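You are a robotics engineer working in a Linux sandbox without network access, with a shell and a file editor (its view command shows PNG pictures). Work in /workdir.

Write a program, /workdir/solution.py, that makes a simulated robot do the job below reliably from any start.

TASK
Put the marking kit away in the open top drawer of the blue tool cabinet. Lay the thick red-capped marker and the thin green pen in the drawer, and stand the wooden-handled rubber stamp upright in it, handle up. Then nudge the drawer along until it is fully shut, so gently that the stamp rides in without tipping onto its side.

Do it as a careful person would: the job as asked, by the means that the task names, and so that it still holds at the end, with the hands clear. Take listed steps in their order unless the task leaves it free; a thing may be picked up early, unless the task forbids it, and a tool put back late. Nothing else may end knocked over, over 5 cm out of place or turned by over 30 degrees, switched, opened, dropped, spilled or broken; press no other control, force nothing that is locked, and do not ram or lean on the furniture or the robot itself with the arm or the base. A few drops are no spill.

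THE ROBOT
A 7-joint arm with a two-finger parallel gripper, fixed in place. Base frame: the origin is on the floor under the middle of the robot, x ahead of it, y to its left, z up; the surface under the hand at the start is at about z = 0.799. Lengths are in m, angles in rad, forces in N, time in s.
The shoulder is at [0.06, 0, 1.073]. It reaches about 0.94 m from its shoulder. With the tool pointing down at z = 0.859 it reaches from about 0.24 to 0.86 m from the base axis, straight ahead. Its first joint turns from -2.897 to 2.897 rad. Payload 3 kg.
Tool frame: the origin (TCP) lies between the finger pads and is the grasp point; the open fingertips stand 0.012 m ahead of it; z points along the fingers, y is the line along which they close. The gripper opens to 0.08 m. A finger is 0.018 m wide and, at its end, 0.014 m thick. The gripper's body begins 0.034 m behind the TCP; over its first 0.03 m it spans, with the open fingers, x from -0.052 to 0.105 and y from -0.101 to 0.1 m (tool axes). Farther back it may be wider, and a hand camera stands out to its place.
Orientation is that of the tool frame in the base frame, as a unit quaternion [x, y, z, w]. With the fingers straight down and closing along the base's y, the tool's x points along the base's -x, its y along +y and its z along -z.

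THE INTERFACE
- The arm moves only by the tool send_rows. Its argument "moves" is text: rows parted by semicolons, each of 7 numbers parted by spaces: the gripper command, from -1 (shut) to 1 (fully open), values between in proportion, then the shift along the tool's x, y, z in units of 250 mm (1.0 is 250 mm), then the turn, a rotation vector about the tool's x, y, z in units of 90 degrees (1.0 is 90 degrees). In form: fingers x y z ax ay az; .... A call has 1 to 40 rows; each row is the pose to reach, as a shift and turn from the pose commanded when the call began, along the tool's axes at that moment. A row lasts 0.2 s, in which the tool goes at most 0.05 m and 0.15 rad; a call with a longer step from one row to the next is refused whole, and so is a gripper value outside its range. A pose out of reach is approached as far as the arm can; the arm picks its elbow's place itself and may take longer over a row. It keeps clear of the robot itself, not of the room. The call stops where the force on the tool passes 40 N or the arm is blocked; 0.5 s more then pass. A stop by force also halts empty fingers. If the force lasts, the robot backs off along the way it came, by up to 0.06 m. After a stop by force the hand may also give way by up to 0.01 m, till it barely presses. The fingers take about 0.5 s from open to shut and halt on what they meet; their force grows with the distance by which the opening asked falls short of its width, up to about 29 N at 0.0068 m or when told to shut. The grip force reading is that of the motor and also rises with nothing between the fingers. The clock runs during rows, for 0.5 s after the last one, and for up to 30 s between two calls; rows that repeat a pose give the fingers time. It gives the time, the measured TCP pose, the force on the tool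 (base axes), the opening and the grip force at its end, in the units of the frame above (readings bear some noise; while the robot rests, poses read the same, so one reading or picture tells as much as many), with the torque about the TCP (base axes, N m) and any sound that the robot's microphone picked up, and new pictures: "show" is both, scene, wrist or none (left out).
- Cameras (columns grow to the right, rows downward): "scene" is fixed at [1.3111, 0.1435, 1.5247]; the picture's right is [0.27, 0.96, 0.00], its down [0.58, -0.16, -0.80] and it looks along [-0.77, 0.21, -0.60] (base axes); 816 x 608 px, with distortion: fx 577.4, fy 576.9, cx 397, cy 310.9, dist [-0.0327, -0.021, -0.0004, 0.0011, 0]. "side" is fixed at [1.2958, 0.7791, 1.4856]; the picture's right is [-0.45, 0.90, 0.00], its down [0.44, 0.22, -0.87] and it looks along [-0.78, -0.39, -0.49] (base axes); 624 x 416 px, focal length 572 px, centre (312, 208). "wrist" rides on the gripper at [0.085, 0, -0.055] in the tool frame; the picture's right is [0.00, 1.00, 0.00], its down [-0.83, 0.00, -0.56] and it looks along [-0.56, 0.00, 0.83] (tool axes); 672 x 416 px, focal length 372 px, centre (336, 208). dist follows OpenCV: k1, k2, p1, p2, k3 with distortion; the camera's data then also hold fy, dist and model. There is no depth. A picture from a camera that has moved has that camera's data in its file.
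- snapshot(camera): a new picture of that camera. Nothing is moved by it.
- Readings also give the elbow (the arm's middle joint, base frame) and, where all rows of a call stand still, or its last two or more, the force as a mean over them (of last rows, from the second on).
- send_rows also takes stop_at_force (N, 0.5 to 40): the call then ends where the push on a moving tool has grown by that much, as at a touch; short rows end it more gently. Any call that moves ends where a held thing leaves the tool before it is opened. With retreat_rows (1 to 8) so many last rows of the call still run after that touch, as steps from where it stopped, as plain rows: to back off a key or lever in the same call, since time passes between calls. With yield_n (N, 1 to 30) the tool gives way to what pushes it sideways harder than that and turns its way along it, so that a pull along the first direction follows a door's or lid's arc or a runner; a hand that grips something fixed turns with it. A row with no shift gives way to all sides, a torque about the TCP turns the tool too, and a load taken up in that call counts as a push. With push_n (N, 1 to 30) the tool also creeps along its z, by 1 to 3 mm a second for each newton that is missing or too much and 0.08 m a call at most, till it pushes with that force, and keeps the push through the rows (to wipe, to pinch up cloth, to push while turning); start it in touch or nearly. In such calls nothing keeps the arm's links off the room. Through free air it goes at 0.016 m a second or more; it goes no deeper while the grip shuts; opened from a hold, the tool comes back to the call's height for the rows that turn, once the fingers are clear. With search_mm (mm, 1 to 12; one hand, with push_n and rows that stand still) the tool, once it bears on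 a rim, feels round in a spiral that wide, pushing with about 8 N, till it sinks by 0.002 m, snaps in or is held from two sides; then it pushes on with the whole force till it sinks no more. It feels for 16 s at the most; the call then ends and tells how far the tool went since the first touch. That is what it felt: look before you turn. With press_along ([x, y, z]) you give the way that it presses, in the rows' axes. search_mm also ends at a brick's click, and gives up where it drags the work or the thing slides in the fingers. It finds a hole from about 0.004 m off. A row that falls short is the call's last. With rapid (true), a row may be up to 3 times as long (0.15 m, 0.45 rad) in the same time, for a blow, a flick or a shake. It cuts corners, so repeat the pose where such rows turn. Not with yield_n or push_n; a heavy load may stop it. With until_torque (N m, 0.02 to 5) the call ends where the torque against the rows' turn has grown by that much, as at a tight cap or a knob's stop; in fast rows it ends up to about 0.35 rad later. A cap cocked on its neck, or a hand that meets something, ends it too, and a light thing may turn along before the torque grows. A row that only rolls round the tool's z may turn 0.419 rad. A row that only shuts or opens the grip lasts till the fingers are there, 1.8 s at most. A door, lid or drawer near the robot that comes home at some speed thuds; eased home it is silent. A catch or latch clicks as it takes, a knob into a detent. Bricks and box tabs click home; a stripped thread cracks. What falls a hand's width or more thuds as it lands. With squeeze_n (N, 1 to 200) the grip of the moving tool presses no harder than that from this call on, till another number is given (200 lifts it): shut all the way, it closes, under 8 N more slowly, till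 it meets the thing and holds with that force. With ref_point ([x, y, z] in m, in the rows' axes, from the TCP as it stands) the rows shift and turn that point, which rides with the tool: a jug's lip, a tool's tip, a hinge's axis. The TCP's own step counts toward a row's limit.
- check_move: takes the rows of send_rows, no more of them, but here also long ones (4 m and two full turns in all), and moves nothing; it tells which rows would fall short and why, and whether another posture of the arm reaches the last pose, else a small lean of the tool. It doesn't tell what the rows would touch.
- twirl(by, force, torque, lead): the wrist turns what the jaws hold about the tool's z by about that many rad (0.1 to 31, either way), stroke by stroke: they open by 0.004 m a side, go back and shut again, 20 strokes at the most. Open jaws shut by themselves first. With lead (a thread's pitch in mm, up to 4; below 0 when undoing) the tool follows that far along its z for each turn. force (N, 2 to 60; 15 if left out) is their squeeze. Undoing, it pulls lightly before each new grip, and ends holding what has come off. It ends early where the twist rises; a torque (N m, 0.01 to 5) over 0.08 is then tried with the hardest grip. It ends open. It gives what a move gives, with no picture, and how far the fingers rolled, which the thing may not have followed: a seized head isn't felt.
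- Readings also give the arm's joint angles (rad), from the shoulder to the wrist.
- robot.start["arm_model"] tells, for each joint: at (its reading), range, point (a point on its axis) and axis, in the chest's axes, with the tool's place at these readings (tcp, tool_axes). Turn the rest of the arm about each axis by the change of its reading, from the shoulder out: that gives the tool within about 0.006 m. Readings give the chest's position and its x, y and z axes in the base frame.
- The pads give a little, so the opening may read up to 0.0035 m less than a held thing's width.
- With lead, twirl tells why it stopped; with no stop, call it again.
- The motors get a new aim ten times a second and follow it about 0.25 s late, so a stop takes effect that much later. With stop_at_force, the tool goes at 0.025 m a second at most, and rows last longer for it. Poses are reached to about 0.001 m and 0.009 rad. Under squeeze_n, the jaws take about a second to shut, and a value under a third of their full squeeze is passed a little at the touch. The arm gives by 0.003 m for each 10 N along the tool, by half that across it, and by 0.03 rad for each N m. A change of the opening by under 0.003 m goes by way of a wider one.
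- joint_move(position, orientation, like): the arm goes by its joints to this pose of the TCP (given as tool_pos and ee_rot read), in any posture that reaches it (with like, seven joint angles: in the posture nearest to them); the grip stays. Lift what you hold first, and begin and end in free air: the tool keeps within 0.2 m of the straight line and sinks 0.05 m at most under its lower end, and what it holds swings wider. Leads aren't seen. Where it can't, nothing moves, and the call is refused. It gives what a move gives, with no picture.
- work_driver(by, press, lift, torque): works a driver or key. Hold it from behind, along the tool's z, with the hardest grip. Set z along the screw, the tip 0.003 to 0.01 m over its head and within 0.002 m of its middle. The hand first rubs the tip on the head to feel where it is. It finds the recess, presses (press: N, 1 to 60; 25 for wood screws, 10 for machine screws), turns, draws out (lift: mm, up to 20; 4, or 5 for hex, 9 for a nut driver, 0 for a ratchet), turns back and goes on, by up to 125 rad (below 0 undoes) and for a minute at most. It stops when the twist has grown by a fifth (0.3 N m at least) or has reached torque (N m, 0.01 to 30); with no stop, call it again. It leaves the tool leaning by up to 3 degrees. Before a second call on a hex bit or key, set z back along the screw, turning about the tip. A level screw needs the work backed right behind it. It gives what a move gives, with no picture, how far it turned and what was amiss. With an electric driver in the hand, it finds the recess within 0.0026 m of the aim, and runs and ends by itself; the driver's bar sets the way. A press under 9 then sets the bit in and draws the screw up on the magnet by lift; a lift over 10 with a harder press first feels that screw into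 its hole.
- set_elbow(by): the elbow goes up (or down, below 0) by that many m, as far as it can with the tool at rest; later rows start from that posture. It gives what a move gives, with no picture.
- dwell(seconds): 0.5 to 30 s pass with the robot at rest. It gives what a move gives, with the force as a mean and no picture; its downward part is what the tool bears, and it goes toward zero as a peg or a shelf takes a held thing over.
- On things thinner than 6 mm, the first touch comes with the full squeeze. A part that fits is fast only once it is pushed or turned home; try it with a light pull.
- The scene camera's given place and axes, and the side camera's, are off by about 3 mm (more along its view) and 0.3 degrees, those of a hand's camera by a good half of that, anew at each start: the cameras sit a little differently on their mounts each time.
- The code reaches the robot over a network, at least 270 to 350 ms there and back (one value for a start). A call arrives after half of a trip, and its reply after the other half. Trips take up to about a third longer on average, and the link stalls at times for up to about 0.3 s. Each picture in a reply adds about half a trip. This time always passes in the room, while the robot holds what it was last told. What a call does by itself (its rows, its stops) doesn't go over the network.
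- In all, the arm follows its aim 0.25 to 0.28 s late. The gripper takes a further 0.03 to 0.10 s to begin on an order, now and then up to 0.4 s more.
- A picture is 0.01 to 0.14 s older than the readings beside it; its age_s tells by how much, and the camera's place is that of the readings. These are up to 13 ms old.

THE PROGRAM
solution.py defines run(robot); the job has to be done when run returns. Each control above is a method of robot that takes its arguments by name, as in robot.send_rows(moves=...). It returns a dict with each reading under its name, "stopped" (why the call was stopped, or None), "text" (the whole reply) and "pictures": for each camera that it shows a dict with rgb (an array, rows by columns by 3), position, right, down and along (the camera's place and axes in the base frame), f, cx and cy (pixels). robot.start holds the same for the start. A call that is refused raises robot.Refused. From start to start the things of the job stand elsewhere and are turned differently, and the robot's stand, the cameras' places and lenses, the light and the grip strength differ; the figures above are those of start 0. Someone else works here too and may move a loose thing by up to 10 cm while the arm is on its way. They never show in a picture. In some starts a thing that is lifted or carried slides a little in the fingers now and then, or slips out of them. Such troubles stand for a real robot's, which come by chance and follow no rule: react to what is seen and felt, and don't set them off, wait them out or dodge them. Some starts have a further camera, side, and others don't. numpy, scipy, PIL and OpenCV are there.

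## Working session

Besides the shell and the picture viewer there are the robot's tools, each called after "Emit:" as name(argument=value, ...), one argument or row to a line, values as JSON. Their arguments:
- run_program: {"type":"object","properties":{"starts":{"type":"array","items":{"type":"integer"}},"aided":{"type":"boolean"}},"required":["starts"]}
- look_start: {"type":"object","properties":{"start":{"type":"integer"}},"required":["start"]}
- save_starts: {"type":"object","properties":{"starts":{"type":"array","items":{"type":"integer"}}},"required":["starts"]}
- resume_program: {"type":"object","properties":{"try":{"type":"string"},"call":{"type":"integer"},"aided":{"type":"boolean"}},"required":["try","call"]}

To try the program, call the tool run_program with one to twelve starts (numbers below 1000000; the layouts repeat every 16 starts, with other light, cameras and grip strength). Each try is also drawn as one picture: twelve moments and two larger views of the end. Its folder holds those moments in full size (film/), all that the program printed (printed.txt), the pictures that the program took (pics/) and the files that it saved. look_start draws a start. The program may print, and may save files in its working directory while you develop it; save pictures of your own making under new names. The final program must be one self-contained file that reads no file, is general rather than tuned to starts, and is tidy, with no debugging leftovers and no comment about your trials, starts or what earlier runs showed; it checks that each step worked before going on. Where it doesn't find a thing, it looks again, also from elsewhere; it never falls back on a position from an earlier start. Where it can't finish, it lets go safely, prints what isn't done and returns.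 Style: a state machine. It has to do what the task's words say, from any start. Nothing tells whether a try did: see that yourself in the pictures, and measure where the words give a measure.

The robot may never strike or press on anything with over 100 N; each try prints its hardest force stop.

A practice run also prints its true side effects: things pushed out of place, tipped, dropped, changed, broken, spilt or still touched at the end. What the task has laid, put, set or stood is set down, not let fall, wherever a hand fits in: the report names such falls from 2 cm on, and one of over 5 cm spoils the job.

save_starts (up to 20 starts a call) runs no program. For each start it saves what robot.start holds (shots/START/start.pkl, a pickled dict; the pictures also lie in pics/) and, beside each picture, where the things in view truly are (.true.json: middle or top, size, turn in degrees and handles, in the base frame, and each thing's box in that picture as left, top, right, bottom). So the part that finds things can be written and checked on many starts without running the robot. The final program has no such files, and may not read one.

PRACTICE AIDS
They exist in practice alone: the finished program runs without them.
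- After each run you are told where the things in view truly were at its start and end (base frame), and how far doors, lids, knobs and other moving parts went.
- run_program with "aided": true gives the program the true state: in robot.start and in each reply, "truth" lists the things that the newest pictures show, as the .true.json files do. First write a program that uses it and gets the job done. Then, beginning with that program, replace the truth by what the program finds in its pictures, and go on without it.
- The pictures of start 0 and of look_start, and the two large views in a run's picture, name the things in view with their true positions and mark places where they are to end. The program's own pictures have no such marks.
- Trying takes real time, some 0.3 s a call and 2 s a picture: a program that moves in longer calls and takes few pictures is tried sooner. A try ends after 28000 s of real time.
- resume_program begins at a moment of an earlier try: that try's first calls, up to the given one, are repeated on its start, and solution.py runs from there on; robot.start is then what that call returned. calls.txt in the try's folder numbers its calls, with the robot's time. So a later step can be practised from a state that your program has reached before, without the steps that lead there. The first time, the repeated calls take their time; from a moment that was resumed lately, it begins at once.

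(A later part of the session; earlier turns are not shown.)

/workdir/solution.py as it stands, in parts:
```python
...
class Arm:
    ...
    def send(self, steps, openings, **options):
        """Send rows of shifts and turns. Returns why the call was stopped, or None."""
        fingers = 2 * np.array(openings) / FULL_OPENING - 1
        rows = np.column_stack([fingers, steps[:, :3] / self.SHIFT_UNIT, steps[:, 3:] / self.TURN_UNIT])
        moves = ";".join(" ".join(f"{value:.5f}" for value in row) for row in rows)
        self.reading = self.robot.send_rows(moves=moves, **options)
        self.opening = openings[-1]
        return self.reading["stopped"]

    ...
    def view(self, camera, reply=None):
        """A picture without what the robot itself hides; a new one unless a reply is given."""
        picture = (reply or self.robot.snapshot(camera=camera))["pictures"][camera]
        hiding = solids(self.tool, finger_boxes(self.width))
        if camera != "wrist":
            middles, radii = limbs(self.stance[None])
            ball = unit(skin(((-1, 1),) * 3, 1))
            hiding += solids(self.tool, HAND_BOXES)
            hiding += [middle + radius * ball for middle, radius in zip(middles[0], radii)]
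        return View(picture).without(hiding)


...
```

Emit:
run_program(
  starts=[612000,612001,612002,612003,612004,612005,612006,612007,612008,612009,612010,612011],
)

```text
start 612000: the program ran to its end; ended at 225 s after 90 calls; force stops 0; side effects: none; picture: runs/023_start612000/film.png
truly, at the start (base frame, m): marker pen middle [0.431, 0.718, 0.969], turned -65.0 degrees; top tool cabinet drawer inside top [0.55, 0.299, 0.799], turned 0.0 degrees; pen middle [0.275, 0.706, 0.965], turned -102.0 degrees; rubber stamp middle [0.434, 0.602, 0.999], turned -72.0 degrees; top tool cabinet drawer middle [0.55, 0.199, 0.841], slid to 0.36 (shut 0.0, open 0.375); polishing cloth middle [0.58, 0.67, 0.961]
truly, at the end (base frame, m): marker pen middle [0.701, 0.664, 0.808], turned -90.0 degrees; pen middle [0.402, 0.693, 0.804], turned -89.0 degrees; rubber stamp middle [0.553, 0.634, 0.838], turned -90.0 degrees; top tool cabinet drawer middle [0.55, 0.559, 0.841], slid to -0.0 (shut 0.0, open 0.375); lab beaker middle [0.73, 0.561, 1.007], turned 90.0 degrees; polishing cloth middle [0.58, 0.67, 0.961]; measuring jug middle [0.76, 0.75, 1.032], turned 90.0 degrees; second tool cabinet drawer middle [0.55, 0.559, 0.694], slid to 0.0 (shut 0.0, open 0.375)
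truly, parts that move: top tool cabinet drawer slides from 0 (shut) to 375 (open) mm: 360 at the start, -0 to 360 on the way, -0 at the end; second tool cabinet drawer slides from 0 (shut) to 375 (open) mm: 0 at the start, 0 to 0 on the way, 0 at the end
The kit is put away and the drawer is shut.

start 612001: the program ran to its end; ended at 273 s after 112 calls; force stops 0; side effects: none; picture: runs/023_start612001/film.png
truly, at the start (base frame, m): marker pen middle [0.809, -0.41, 0.969], turned 158.0 degrees; top tool cabinet drawer inside top [0.299, -0.55, 0.799], turned -90.0 degrees; pen middle [0.576, -0.382, 0.965], turned 109.0 degrees; rubber stamp middle [0.657, -0.442, 0.999], turned -119.0 degrees; top tool cabinet drawer middle [0.199, -0.55, 0.841], slid to 0.36 (shut 0.0, open 0.375)
truly, at the end (base frame, m): marker pen middle [0.631, -0.702, 0.808], turned -180.0 degrees; pen middle [0.69, -0.403, 0.804], turned -180.0 degrees; rubber stamp middle [0.632, -0.554, 0.838], turned 179.0 degrees; top tool cabinet drawer middle [0.559, -0.55, 0.841], slid to -0.0 (shut 0.0, open 0.375); polishing cloth middle [0.67, -0.581, 0.961]; lab beaker middle [0.592, -0.78, 1.007], turned 0.0 degrees; measuring jug middle [0.75, -0.76, 1.032], turned 0.0 degrees; second tool cabinet drawer middle [0.559, -0.55, 0.694], slid to 0.0 (shut 0.0, open 0.375)
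truly, parts that move: top tool cabinet drawer slides from 0 (shut) to 375 (open) mm: 360 at the start, -0 to 360 on the way, -0 at the end; second tool cabinet drawer slides from 0 (shut) to 375 (open) mm: 0 at the start, 0 to 0 on the way, 0 at the end
carry: the move was stopped in row 18: the held thing left the tool; the commanded pose is now the measured one
The kit is put away and the drawer is shut.

start 612002: the program ran to its end; ended at 231 s after 92 calls; force stops 0; side effects: none; picture: runs/023_start612002/film.png
truly, at the start (base frame, m): marker pen middle [0.292, 0.614, 0.969], turned -105.0 degrees; top tool cabinet drawer inside top [0.4, 0.349, 0.799], turned 0.0 degrees; pen middle [0.093, 0.627, 0.965], turned -84.0 degrees; rubber stamp middle [0.29, 0.846, 0.999], turned -91.0 degrees; top tool cabinet drawer middle [0.4, 0.249, 0.841], slid to 0.36 (shut 0.0, open 0.375)
truly, at the end (base frame, m): marker pen middle [0.548, 0.678, 0.808], turned -90.0 degrees; pen middle [0.249, 0.767, 0.804], turned -90.0 degrees; rubber stamp middle [0.398, 0.701, 0.838], turned -75.0 degrees; top tool cabinet drawer middle [0.4, 0.609, 0.841], slid to -0.0 (shut 0.0, open 0.375); polishing cloth middle [0.43, 0.72, 0.961]; lab beaker middle [0.63, 0.654, 1.007], turned 90.0 degrees; measuring jug middle [0.61, 0.8, 1.032], turned 90.0 degrees; second tool cabinet drawer middle [0.4, 0.609, 0.694], slid to 0.0 (shut 0.0, open 0.375)
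truly, parts that move: top tool cabinet drawer slides from 0 (shut) to 375 (open) mm: 360 at the start, -0 to 360 on the way, -0 at the end; second tool cabinet drawer slides from 0 (shut) to 375 (open) mm: 0 at the start, 0 to 0 on the way, 0 at the end; third tool cabinet drawer slides from 0 (shut) to 375 (open) mm: 0 at the start, 0 to 0 on the way, 0 at the end
The kit is put away and the drawer is shut.

start 612003: the program ran to its end; ended at 234 s after 89 calls; force stops 0; side effects: none; picture: runs/023_start612003/film.png
truly, at the start (base frame, m): marker pen middle [0.407, 0.686, 0.969], turned -11.0 degrees; top tool cabinet drawer inside top [0.55, 0.399, 0.799], turned 0.0 degrees; pen middle [0.28, 0.619, 0.965], turned 96.0 degrees; rubber stamp middle [0.273, 0.718, 0.999], turned 180.0 degrees; top tool cabinet drawer middle [0.55, 0.299, 0.841], slid to 0.36 (shut 0.0, open 0.375)
truly, at the end (base frame, m): marker pen middle [0.399, 0.729, 0.808], turned -90.0 degrees; pen middle [0.703, 0.725, 0.804], turned 89.0 degrees; rubber stamp middle [0.551, 0.727, 0.838], turned 91.0 degrees; top tool cabinet drawer middle [0.55, 0.659, 0.841], slid to -0.0 (shut 0.0, open 0.375); lab beaker middle [0.726, 0.66, 1.007], turned 90.0 degrees; polishing cloth middle [0.581, 0.77, 0.961]; measuring jug middle [0.76, 0.85, 1.032], turned 90.0 degrees; second tool cabinet drawer middle [0.55, 0.659, 0.694], slid to 0.0 (shut 0.0, open 0.375)
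truly, parts that move: top tool cabinet drawer slides from 0 (shut) to 375 (open) mm: 360 at the start, -0 to 360 on the way, -0 at the end; second tool cabinet drawer slides from 0 (shut) to 375 (open) mm: 0 at the start, 0 to 0 on the way, 0 at the end; third tool cabinet drawer slides from 0 (shut) to 375 (open) mm: 0 at the start, 0 to 0 on the way, 0 at the end
The kit is put away and the drawer is shut.

start 612004: the program ran to its end; ended at 234 s after 91 calls; force stops 0; side effects: none; picture: runs/023_start612004/film.png
truly, at the start (base frame, m): marker pen middle [0.745, 0.213, 0.969], turned -119.0 degrees; top tool cabinet drawer inside top [0.53, -0.177, 0.799], turned -45.0 degrees; pen middle [0.624, 0.152, 0.965], turned -67.0 degrees; rubber stamp middle [0.537, 0.239, 0.999], turned 56.0 degrees; top tool cabinet drawer middle [0.459, -0.248, 0.841], slid to 0.36 (shut 0.0, open 0.375); polishing cloth middle [0.813, 0.063, 0.961]
truly, at the end (base frame, m): marker pen middle [0.864, -0.053, 0.808], turned -135.0 degrees; pen middle [0.799, 0.008, 0.804], turned -135.0 degrees; rubber stamp middle [0.74, 0.075, 0.838], turned 45.0 degrees; top tool cabinet drawer middle [0.713, 0.006, 0.841], slid to -0.0 (shut 0.0, open 0.375); polishing cloth middle [0.813, 0.063, 0.961]; lab beaker middle [0.903, -0.129, 1.007], turned 45.0 degrees; measuring jug middle [0.997, -0.007, 1.032], turned 45.0 degrees; second tool cabinet drawer middle [0.713, 0.006, 0.694], slid to 0.0 (shut 0.0, open 0.375)
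truly, parts that move: top tool cabinet drawer slides from 0 (shut) to 375 (open) mm: 360 at the start, -0 to 360 on the way, -0 at the end; second tool cabinet drawer slides from 0 (shut) to 375 (open) mm: 0 at the start, 0 to 0 on the way, 0 at the end; third tool cabinet drawer slides from 0 (shut) to 375 (open) mm: 0 at the start, 0 to 0 on the way, 0 at the end
The kit is put away and the drawer is shut.

start 612005: the program ran to its end; ended at 239 s after 94 calls; force stops 0; side effects: none; picture: runs/023_start612005/film.png
truly, at the start (base frame, m): marker pen middle [0.784, 0.445, 0.969], turned 36.0 degrees; top tool cabinet drawer inside top [0.636, 0.141, 0.799], turned -45.0 degrees; pen middle [0.69, 0.563, 0.965], turned -117.0 degrees; rubber stamp middle [0.692, 0.386, 0.999], turned -35.0 degrees; top tool cabinet drawer middle [0.565, 0.07, 0.841], slid to 0.36 (shut 0.0, open 0.375)
truly, at the end (base frame, m): marker pen middle [0.766, 0.479, 0.808], turned -135.0 degrees; pen middle [1.019, 0.31, 0.804], turned -120.0 degrees; rubber stamp middle [0.871, 0.376, 0.838], turned -137.0 degrees; top tool cabinet drawer middle [0.82, 0.324, 0.841], slid to -0.0 (shut 0.0, open 0.375); polishing cloth middle [0.92, 0.381, 0.961]; lab beaker middle [1.025, 0.121, 1.007], turned 45.0 degrees; measuring jug middle [1.103, 0.311, 1.032], turned 45.0 degrees; second tool cabinet drawer middle [0.82, 0.324, 0.694], slid to 0.0 (shut 0.0, open 0.375)
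truly, parts that move: top tool cabinet drawer slides from 0 (shut) to 375 (open) mm: 360 at the start, -0 to 360 on the way, -0 at the end; second tool cabinet drawer slides from 0 (shut) to 375 (open) mm: 0 at the start, 0 to 0 on the way, 0 at the end; third tool cabinet drawer slides from 0 (shut) to 375 (open) mm: 0 at the start, 0 to 0 on the way, 0 at the end
The kit is put away and the drawer is shut.

start 612006: the program ran to its end; ended at 267 s after 105 calls; force stops 0; side effects: none; picture: runs/023_start612006/film.png
truly, at the start (base frame, m): marker pen middle [0.197, 0.64, 0.969], turned -72.0 degrees; top tool cabinet drawer inside top [0.45, 0.399, 0.799], turned 0.0 degrees; pen middle [0.177, 0.814, 0.965], turned -92.0 degrees; rubber stamp middle [0.238, 0.871, 0.999], turned -177.0 degrees; top tool cabinet drawer middle [0.45, 0.299, 0.841], slid to 0.36 (shut 0.0, open 0.375)
truly, at the end (base frame, m): marker pen middle [0.599, 0.727, 0.808], turned -90.0 degrees; pen middle [0.272, 0.723, 0.804], turned 60.0 degrees; rubber stamp middle [0.449, 0.724, 0.838], turned 91.0 degrees; top tool cabinet drawer middle [0.45, 0.659, 0.841], slid to -0.0 (shut 0.0, open 0.375); lab beaker middle [0.618, 0.66, 1.007], turned 90.0 degrees; polishing cloth middle [0.48, 0.77, 0.961]; measuring jug middle [0.66, 0.85, 1.032], turned 90.0 degrees; second tool cabinet drawer middle [0.45, 0.659, 0.694], slid to 0.0 (shut 0.0, open 0.375)
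truly, parts that move: top tool cabinet drawer slides from 0 (shut) to 375 (open) mm: 360 at the start, -0 to 360 on the way, -0 at the end; second tool cabinet drawer slides from 0 (shut) to 375 (open) mm: 0 at the start, 0 to 0 on the way, 0 at the end
The kit is put away and the drawer is shut.

start 612007: the program ran to its end; ended at 249 s after 103 calls; force stops 0; side effects: none; picture: runs/023_start612007/film.png
truly, at the start (base frame, m): marker pen middle [0.778, -0.269, 0.969], turned -76.0 degrees; top tool cabinet drawer inside top [0.349, -0.5, 0.799], turned -90.0 degrees; pen middle [0.584, -0.237, 0.965], turned -2.0 degrees; rubber stamp middle [0.898, -0.222, 0.999], turned -109.0 degrees; top tool cabinet drawer middle [0.249, -0.5, 0.841], slid to 0.36 (shut 0.0, open 0.375)
truly, at the end (base frame, m): marker pen middle [0.643, -0.651, 0.808], turned -120.0 degrees; pen middle [0.73, -0.353, 0.803], turned 0.0 degrees; rubber stamp middle [0.705, -0.509, 0.838], turned 11.0 degrees; top tool cabinet drawer middle [0.609, -0.5, 0.841], slid to -0.0 (shut 0.0, open 0.375); polishing cloth middle [0.72, -0.531, 0.961]; lab beaker middle [0.64, -0.73, 1.007], turned 0.0 degrees; measuring jug middle [0.8, -0.71, 1.032], turned 0.0 degrees; second tool cabinet drawer middle [0.609, -0.5, 0.694], slid to 0.0 (shut 0.0, open 0.375)
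truly, parts that move: top tool cabinet drawer slides from 0 (shut) to 375 (open) mm: 360 at the start, -0 to 360 on the way, -0 at the end; second tool cabinet drawer slides from 0 (shut) to 375 (open) mm: 0 at the start, 0 to 0 on the way, 0 at the end; third tool cabinet drawer slides from 0 (shut) to 375 (open) mm: 0 at the start, 0 to 0 on the way, 0 at the end
grip: the pen is not where it was
The kit is put away and the drawer is shut.

start 612008: the program ran to its end; ended at 513 s after 190 calls; force stops 0; side effects: none; picture: runs/023_start612008/film.png
truly, at the start (base frame, m): marker pen middle [0.346, 0.604, 0.969], turned -163.0 degrees; top tool cabinet drawer inside top [0.5, 0.249, 0.799], turned 0.0 degrees; pen middle [0.252, 0.551, 0.965], turned 94.0 degrees; rubber stamp middle [0.323, 0.785, 0.999], turned -2.0 degrees; top tool cabinet drawer middle [0.5, 0.149, 0.841], slid to 0.36 (shut 0.0, open 0.375)
truly, at the end (base frame, m): marker pen middle [0.649, 0.576, 0.808], turned -90.0 degrees; pen middle [0.561, 0.577, 0.804], turned 90.0 degrees; rubber stamp middle [0.349, 0.579, 0.838], turned -90.0 degrees; top tool cabinet drawer middle [0.5, 0.509, 0.841], slid to -0.0 (shut 0.0, open 0.375); polishing cloth middle [0.53, 0.62, 0.961]; lab beaker middle [0.73, 0.536, 1.007], turned 90.0 degrees; measuring jug middle [0.71, 0.7, 1.032], turned 90.0 degrees; second tool cabinet drawer middle [0.5, 0.509, 0.694], slid to 0.0 (shut 0.0, open 0.375)
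truly, parts that move: top tool cabinet drawer slides from 0 (shut) to 375 (open) mm: 360 at the start, -0 to 360.1 on the way, -0 at the end; second tool cabinet drawer slides from 0 (shut) to 375 (open) mm: 0 at the start, 0 to 0 on the way, 0 at the end; third tool cabinet drawer slides from 0 (shut) to 375 (open) mm: 0 at the start, 0 to 0 on the way, 0 at the end
carry: the move was stopped in row 7: the held thing left the tool; the commanded pose is now the measured one
carry: the move was stopped in row 11: the held thing left the tool; the commanded pose is now the measured one
carry: the move was stopped in row 5: the held thing left the tool; the commanded pose is now the measured one
The kit is put away and the drawer is shut.

start 612009: the program ran to its end; ended at 972 s after 408 calls; force stops 1, the hardest at 45 N; side effects: none; picture: runs/023_start612009/film.png
truly, at the start (base frame, m): marker pen middle [0.284, 0.753, 0.969], turned -84.0 degrees; top tool cabinet drawer inside top [0.4, 0.349, 0.799], turned 0.0 degrees; pen middle [0.334, 0.518, 0.965], turned -165.0 degrees; rubber stamp middle [0.247, 0.894, 0.999], turned -36.0 degrees; top tool cabinet drawer middle [0.4, 0.249, 0.841], slid to 0.36 (shut 0.0, open 0.375)
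truly, at the end (base frame, m): marker pen middle [0.53, 0.301, 0.808], turned -72.0 degrees; top tool cabinet drawer inside top [0.4, 0.348, 0.799], turned 0.0 degrees; pen middle [0.346, 0.509, 0.965], turned 180.0 degrees; rubber stamp middle [0.397, 0.32, 0.838], turned -91.0 degrees; top tool cabinet drawer middle [0.4, 0.248, 0.841], slid to 0.3607 (shut 0.0, open 0.375); polishing cloth middle [0.43, 0.72, 0.961]; lab beaker middle [0.691, 0.61, 1.007], turned 90.0 degrees
truly, parts that move: top tool cabinet drawer slides from 0 (shut) to 375 (open) mm: 360 at the start, 360 to 360.8 on the way, 360.7 at the end; second tool cabinet drawer slides from 0 (shut) to 375 (open) mm: 0 at the start, 0 to 0 on the way, 0 at the end; third tool cabinet drawer slides from 0 (shut) to 375 (open) mm: 0 at the start, 0 to 0 on the way, 0 at the end
grip: the move was stopped in row 5: the held thing left the tool; the commanded pose is now the measured one
carry: the pen is no longer in the fingers
carry: the pen is no longer in the fingers
grip: the fingers did not close on the pen
grip: the move was stopped in row 5: the force on the tool passed its limit at 45 N (the readings are from after the stop); the commanded pose is now the measured one
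carry: the pen is no longer in the fingers
there is no way to grip the pen
carry: the move was stopped in row 31: the held thing left the tool; the commanded pose is now the measured one
carry: the move was stopped in row 10: the held thing left the tool; the commanded pose is now the measured one
carry: the move was stopped in row 26: the held thing left the tool; the commanded pose is now the measured one
carry: the move was stopped in row 28: the held thing left the tool; the commanded pose is now the measured one
set_down: the stamp is no longer in the fingers
Not done: the pen is not put away; the drawer is not shut.

start 612010: the program ran to its end; ended at 296 s after 131 calls; force stops 0; side effects: none; picture: runs/023_start612010/film.png
truly, at the start (base frame, m): marker pen middle [0.52, 0.566, 0.969], turned 2.0 degrees; top tool cabinet drawer inside top [0.65, 0.199, 0.799], turned 0.0 degrees; pen middle [0.38, 0.434, 0.965], turned -125.0 degrees; rubber stamp middle [0.494, 0.711, 0.999], turned -149.0 degrees; top tool cabinet drawer middle [0.65, 0.099, 0.841], slid to 0.36 (shut 0.0, open 0.375)
truly, at the end (base frame, m): marker pen middle [0.8, 0.528, 0.809], turned 90.0 degrees; pen middle [0.497, 0.591, 0.803], turned -91.0 degrees; rubber stamp middle [0.65, 0.531, 0.838], turned -91.0 degrees; top tool cabinet drawer middle [0.65, 0.459, 0.841], slid to -0.0 (shut 0.0, open 0.375); polishing cloth middle [0.681, 0.57, 0.961]; lab beaker middle [0.926, 0.46, 1.007], turned 90.0 degrees; measuring jug middle [0.86, 0.65, 1.032], turned 90.0 degrees; second tool cabinet drawer middle [0.65, 0.459, 0.694], slid to 0.0 (shut 0.0, open 0.375)
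truly, parts that move: top tool cabinet drawer slides from 0 (shut) to 375 (open) mm: 360 at the start, -0 to 360 on the way, -0 at the end; second tool cabinet drawer slides from 0 (shut) to 375 (open) mm: 0 at the start, 0 to 0 on the way, 0 at the end
carry: the move was stopped in row 26: the held thing left the tool; the commanded pose is now the measured one
carry: the pen is no longer in the fingers
The kit is put away and the drawer is shut.

start 612011: the program ran to its end; ended at 229 s after 91 calls; force stops 0; side effects: none; picture: runs/023_start612011/film.png
truly, at the start (base frame, m): marker pen middle [0.63, 0.385, 0.969], turned 57.0 degrees; top tool cabinet drawer inside top [0.636, 0.07, 0.799], turned -45.0 degrees; pen middle [0.624, 0.467, 0.965], turned 59.0 degrees; rubber stamp middle [0.816, 0.401, 0.999], turned 142.0 degrees; top tool cabinet drawer middle [0.565, -0.001, 0.841], slid to 0.36 (shut 0.0, open 0.375)
truly, at the end (base frame, m): marker pen middle [0.976, 0.193, 0.808], turned 45.0 degrees; pen middle [0.827, 0.469, 0.804], turned 45.0 degrees; rubber stamp middle [0.858, 0.3, 0.838], turned -135.0 degrees; top tool cabinet drawer middle [0.82, 0.254, 0.841], slid to -0.0 (shut 0.0, open 0.375); lab beaker middle [0.953, 0.122, 1.007], turned 45.0 degrees; polishing cloth middle [0.92, 0.31, 0.961]; measuring jug middle [1.103, 0.24, 1.032], turned 45.0 degrees; second tool cabinet drawer middle [0.82, 0.254, 0.694], slid to 0.0 (shut 0.0, open 0.375)
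truly, parts that move: top tool cabinet drawer slides from 0 (shut) to 375 (open) mm: 360 at the start, -0 to 360 on the way, -0 at the end; second tool cabinet drawer slides from 0 (shut) to 375 (open) mm: 0 at the start, 0 to 0 on the way, 0 at the end; third tool cabinet drawer slides from 0 (shut) to 375 (open) mm: 0 at the start, 0 to 0 on the way, 0 at the end
The kit is put away and the drawer is shut.
```

View /workdir/runs/023_start612009/film.png

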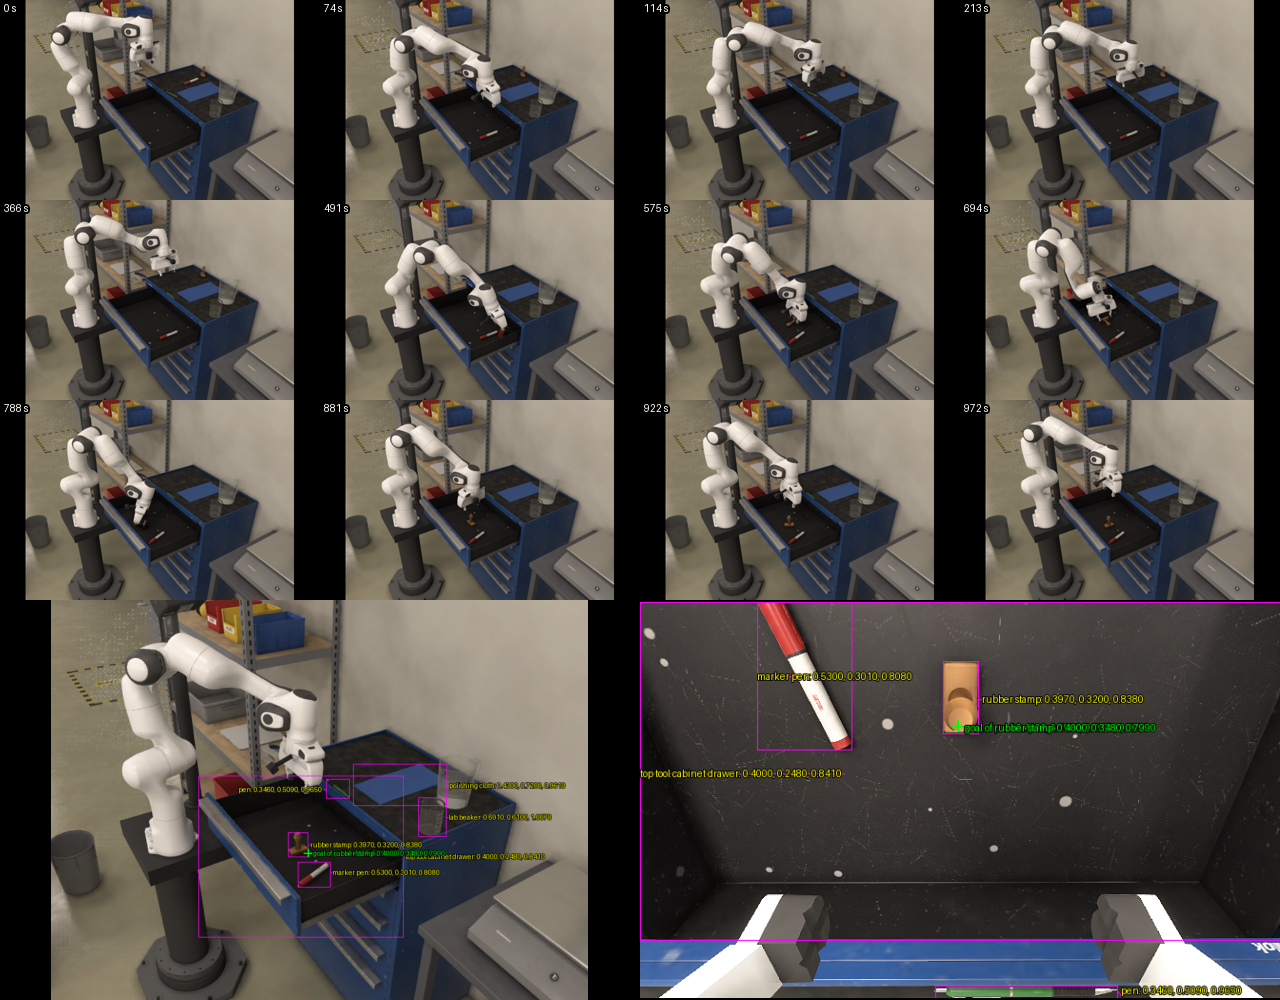

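```bash
cd /workdir && md5sum solution.py && cat dev/sheet.py && head -150 runs/023_start612009/calls.txt | tr '\n' ';' | sed 's/send_rows/r/g; s/snapshot/S/g; s/ s / /g' | cut -c1-2400; echo; ls runs/023_start612009/pics | grep wrist.png | head -50 | tr '\n' ' '
```

```text
34b1392367ef8feeae07aae4ee39c579  solution.py
import sys,glob,cv2,numpy as np
# usage: sheet.py RUN START cam a b [scale cols]
d=glob.glob(f'/workdir/runs/{int(sys.argv[1]):03d}_start{sys.argv[2]}')[0]
cam=sys.argv[3]; a,b=int(sys.argv[4]),int(sys.argv[5]); sc=float(sys.argv[6]) if len(sys.argv)>6 else 0.5
cols=int(sys.argv[7]) if len(sys.argv)>7 else 4
ims=[]
for f in sorted(glob.glob(f'{d}/pics/*_{cam}.png'))[a:b]:
    im=cv2.resize(cv2.imread(f),None,fx=sc,fy=sc,interpolation=cv2.INTER_AREA); cv2.putText(im,f.split('/')[-1][:3],(4,16),0,0.55,(0,255,255),1); ims.append(im)
while len(ims)%cols: ims.append(ims[0]*0)
cv2.imwrite('/workdir/dev/o.jpg',np.vstack([np.hstack(ims[k:k+cols]) for k in range(0,len(ims),cols)]),[1,90])
1 7.2 r;2 12.9 r;3 14.2 r;4 14.6 S;5 22.0 r;6 22.4 S;7 23.5 S;8 25.5 r;9 27.2 r;10 29.3 r;11 29.6 S;12 30.5 S;13 33.8 r;14 34.2 S;15 37.6 r;16 40.5 r;17 42.5 r;18 45.5 r;19 51.2 r;20 55.7 r;21 61.6 r;22 64.0 r;23 66.2 r;24 68.3 r;25 70.0 r;26 70.4 S;27 73.9 r;28 78.6 r;29 79.0 S;30 79.8 S;31 83.2 r;32 85.3 r;33 85.7 S;34 86.6 S;35 90.3 r;36 90.7 S;37 94.9 r;38 97.0 r;39 99.7 r;40 102.0 r;41 104.3 r;42 106.4 r;43 108.1 r;44 108.5 S;45 109.3 S;46 110.5 S;47 113.1 r;48 113.5 S;49 114.4 S;50 117.3 r;51 119.2 r;52 121.2 r;53 121.6 S;54 122.5 S;55 126.2 r;56 126.6 S;57 130.3 r;58 132.4 r;59 134.8 r;60 137.5 r;61 139.8 r;62 141.9 r;63 143.8 r;64 144.2 S;65 145.0 S;66 146.2 S;67 154.4 r;68 159.9 r;69 161.2 r;70 161.6 S;71 162.3 S;72 166.2 r;73 168.3 r;74 168.7 S;75 169.4 S;76 173.0 r;77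 173.4 S;78 177.2 r;79 194.4 r;80 196.8 r;81 199.2 r;82 201.5 r;83 203.7 r;84 205.5 r;85 205.9 S;86 206.6 S;87 207.7 S;88 211.8 r;89 212.2 S;90 212.9 S;91 215.8 r;92 217.7 r;93 219.8 r;94 220.2 S;95 221.0 S;96 224.6 r;97 225.0 S;98 229.0 r;99 250.8 r;100 253.1 r;101 255.4 r;102 257.5 r;103 259.2 r;104 259.6 S;105 260.3 S;106 261.5 S;107 265.1 r;108 265.5 S;109 266.2 S;110 269.1 r;111 270.8 r;112 272.9 r;113 273.2 S;114 274.0 S;115 277.9 r;116 278.2 S;117 280.0 r;118 292.2 r;119 294.1 r;120 296.1 r;121 298.4 r;122 300.5 r;123 302.2 r;124 302.6 S;125 303.3 S;126 304.4 S;127 307.1 r;128 307.6 S;129 308.3 S;130 311.3 r;131 313.4 r;132 313.7 S;133 314.6 S;134 318.2 r;135 318.6 S;136 322.3 r;137 339.4 r;138 341.9 r;139 344.1 r;140 346.4 r;141 348.5 r;142 350.4 r;143 350.7 S;144 351.4 S;145 352.5 S;146 365.0 r;147 365.4 S;148 366.0 S;149 367.1 S;150 378.6 r;

000_wrist.png 006_wrist.png 009_wrist.png 015_wrist.png 018_wrist.png 035_wrist.png 039_wrist.png 044_wrist.png 047_wrist.png 058_wrist.png 062_wrist.png 068_wrist.png 071_wrist.png 081_wrist.png 088_wrist.png 092_wrist.png 095_wrist.png 105_wrist.png 109_wrist.png 114_wrist.png 117_wrist.png 125_wrist.png 129_wrist.png 134_wrist.png 137_wrist.png 146_wrist.png 150_wrist.png 154_wrist.png 157_wrist.png 166_wrist.png 170_wrist.png 174_wrist.png 178_wrist.png 183_wrist.png 186_wrist.png 198_wrist.png 203_wrist.png 210_wrist.png 216_wrist.png 219_wrist.png 234_wrist.png 236_wrist.png 241_wrist.png 244_wrist.png 257_wrist.png 261_wrist.png 267_wrist.png 270_wrist.png 280_wrist.png 287_wrist.png 
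```

```bash
cd /workdir && md5sum solution.py final_candidate.txt && ls && wc -l src/*.py && ls runs 2>/dev/null | tail -5; ls -d */ 
```

```text
34b1392367ef8feeae07aae4ee39c579  solution.py
34b1392367ef8feeae07aae4ee39c579  final_candidate.txt
__pycache__
build.sh
dev
final_candidate.txt
pics
runs
shots
solution.py
src
src_v1
src_v3
src_v4
src_v5
src_v6
src_v7
start0
  123 src/a_head.py
  471 src/b_vision.py
  515 src/c_plan.py
  526 src/d_job.py
 1635 total
023_start612007
023_start612008
023_start612009
023_start612010
023_start612011
__pycache__/
dev/
pics/
runs/
shots/
src/
src_v1/
src_v3/
src_v4/
src_v5/
src_v6/
src_v7/
start0/
```

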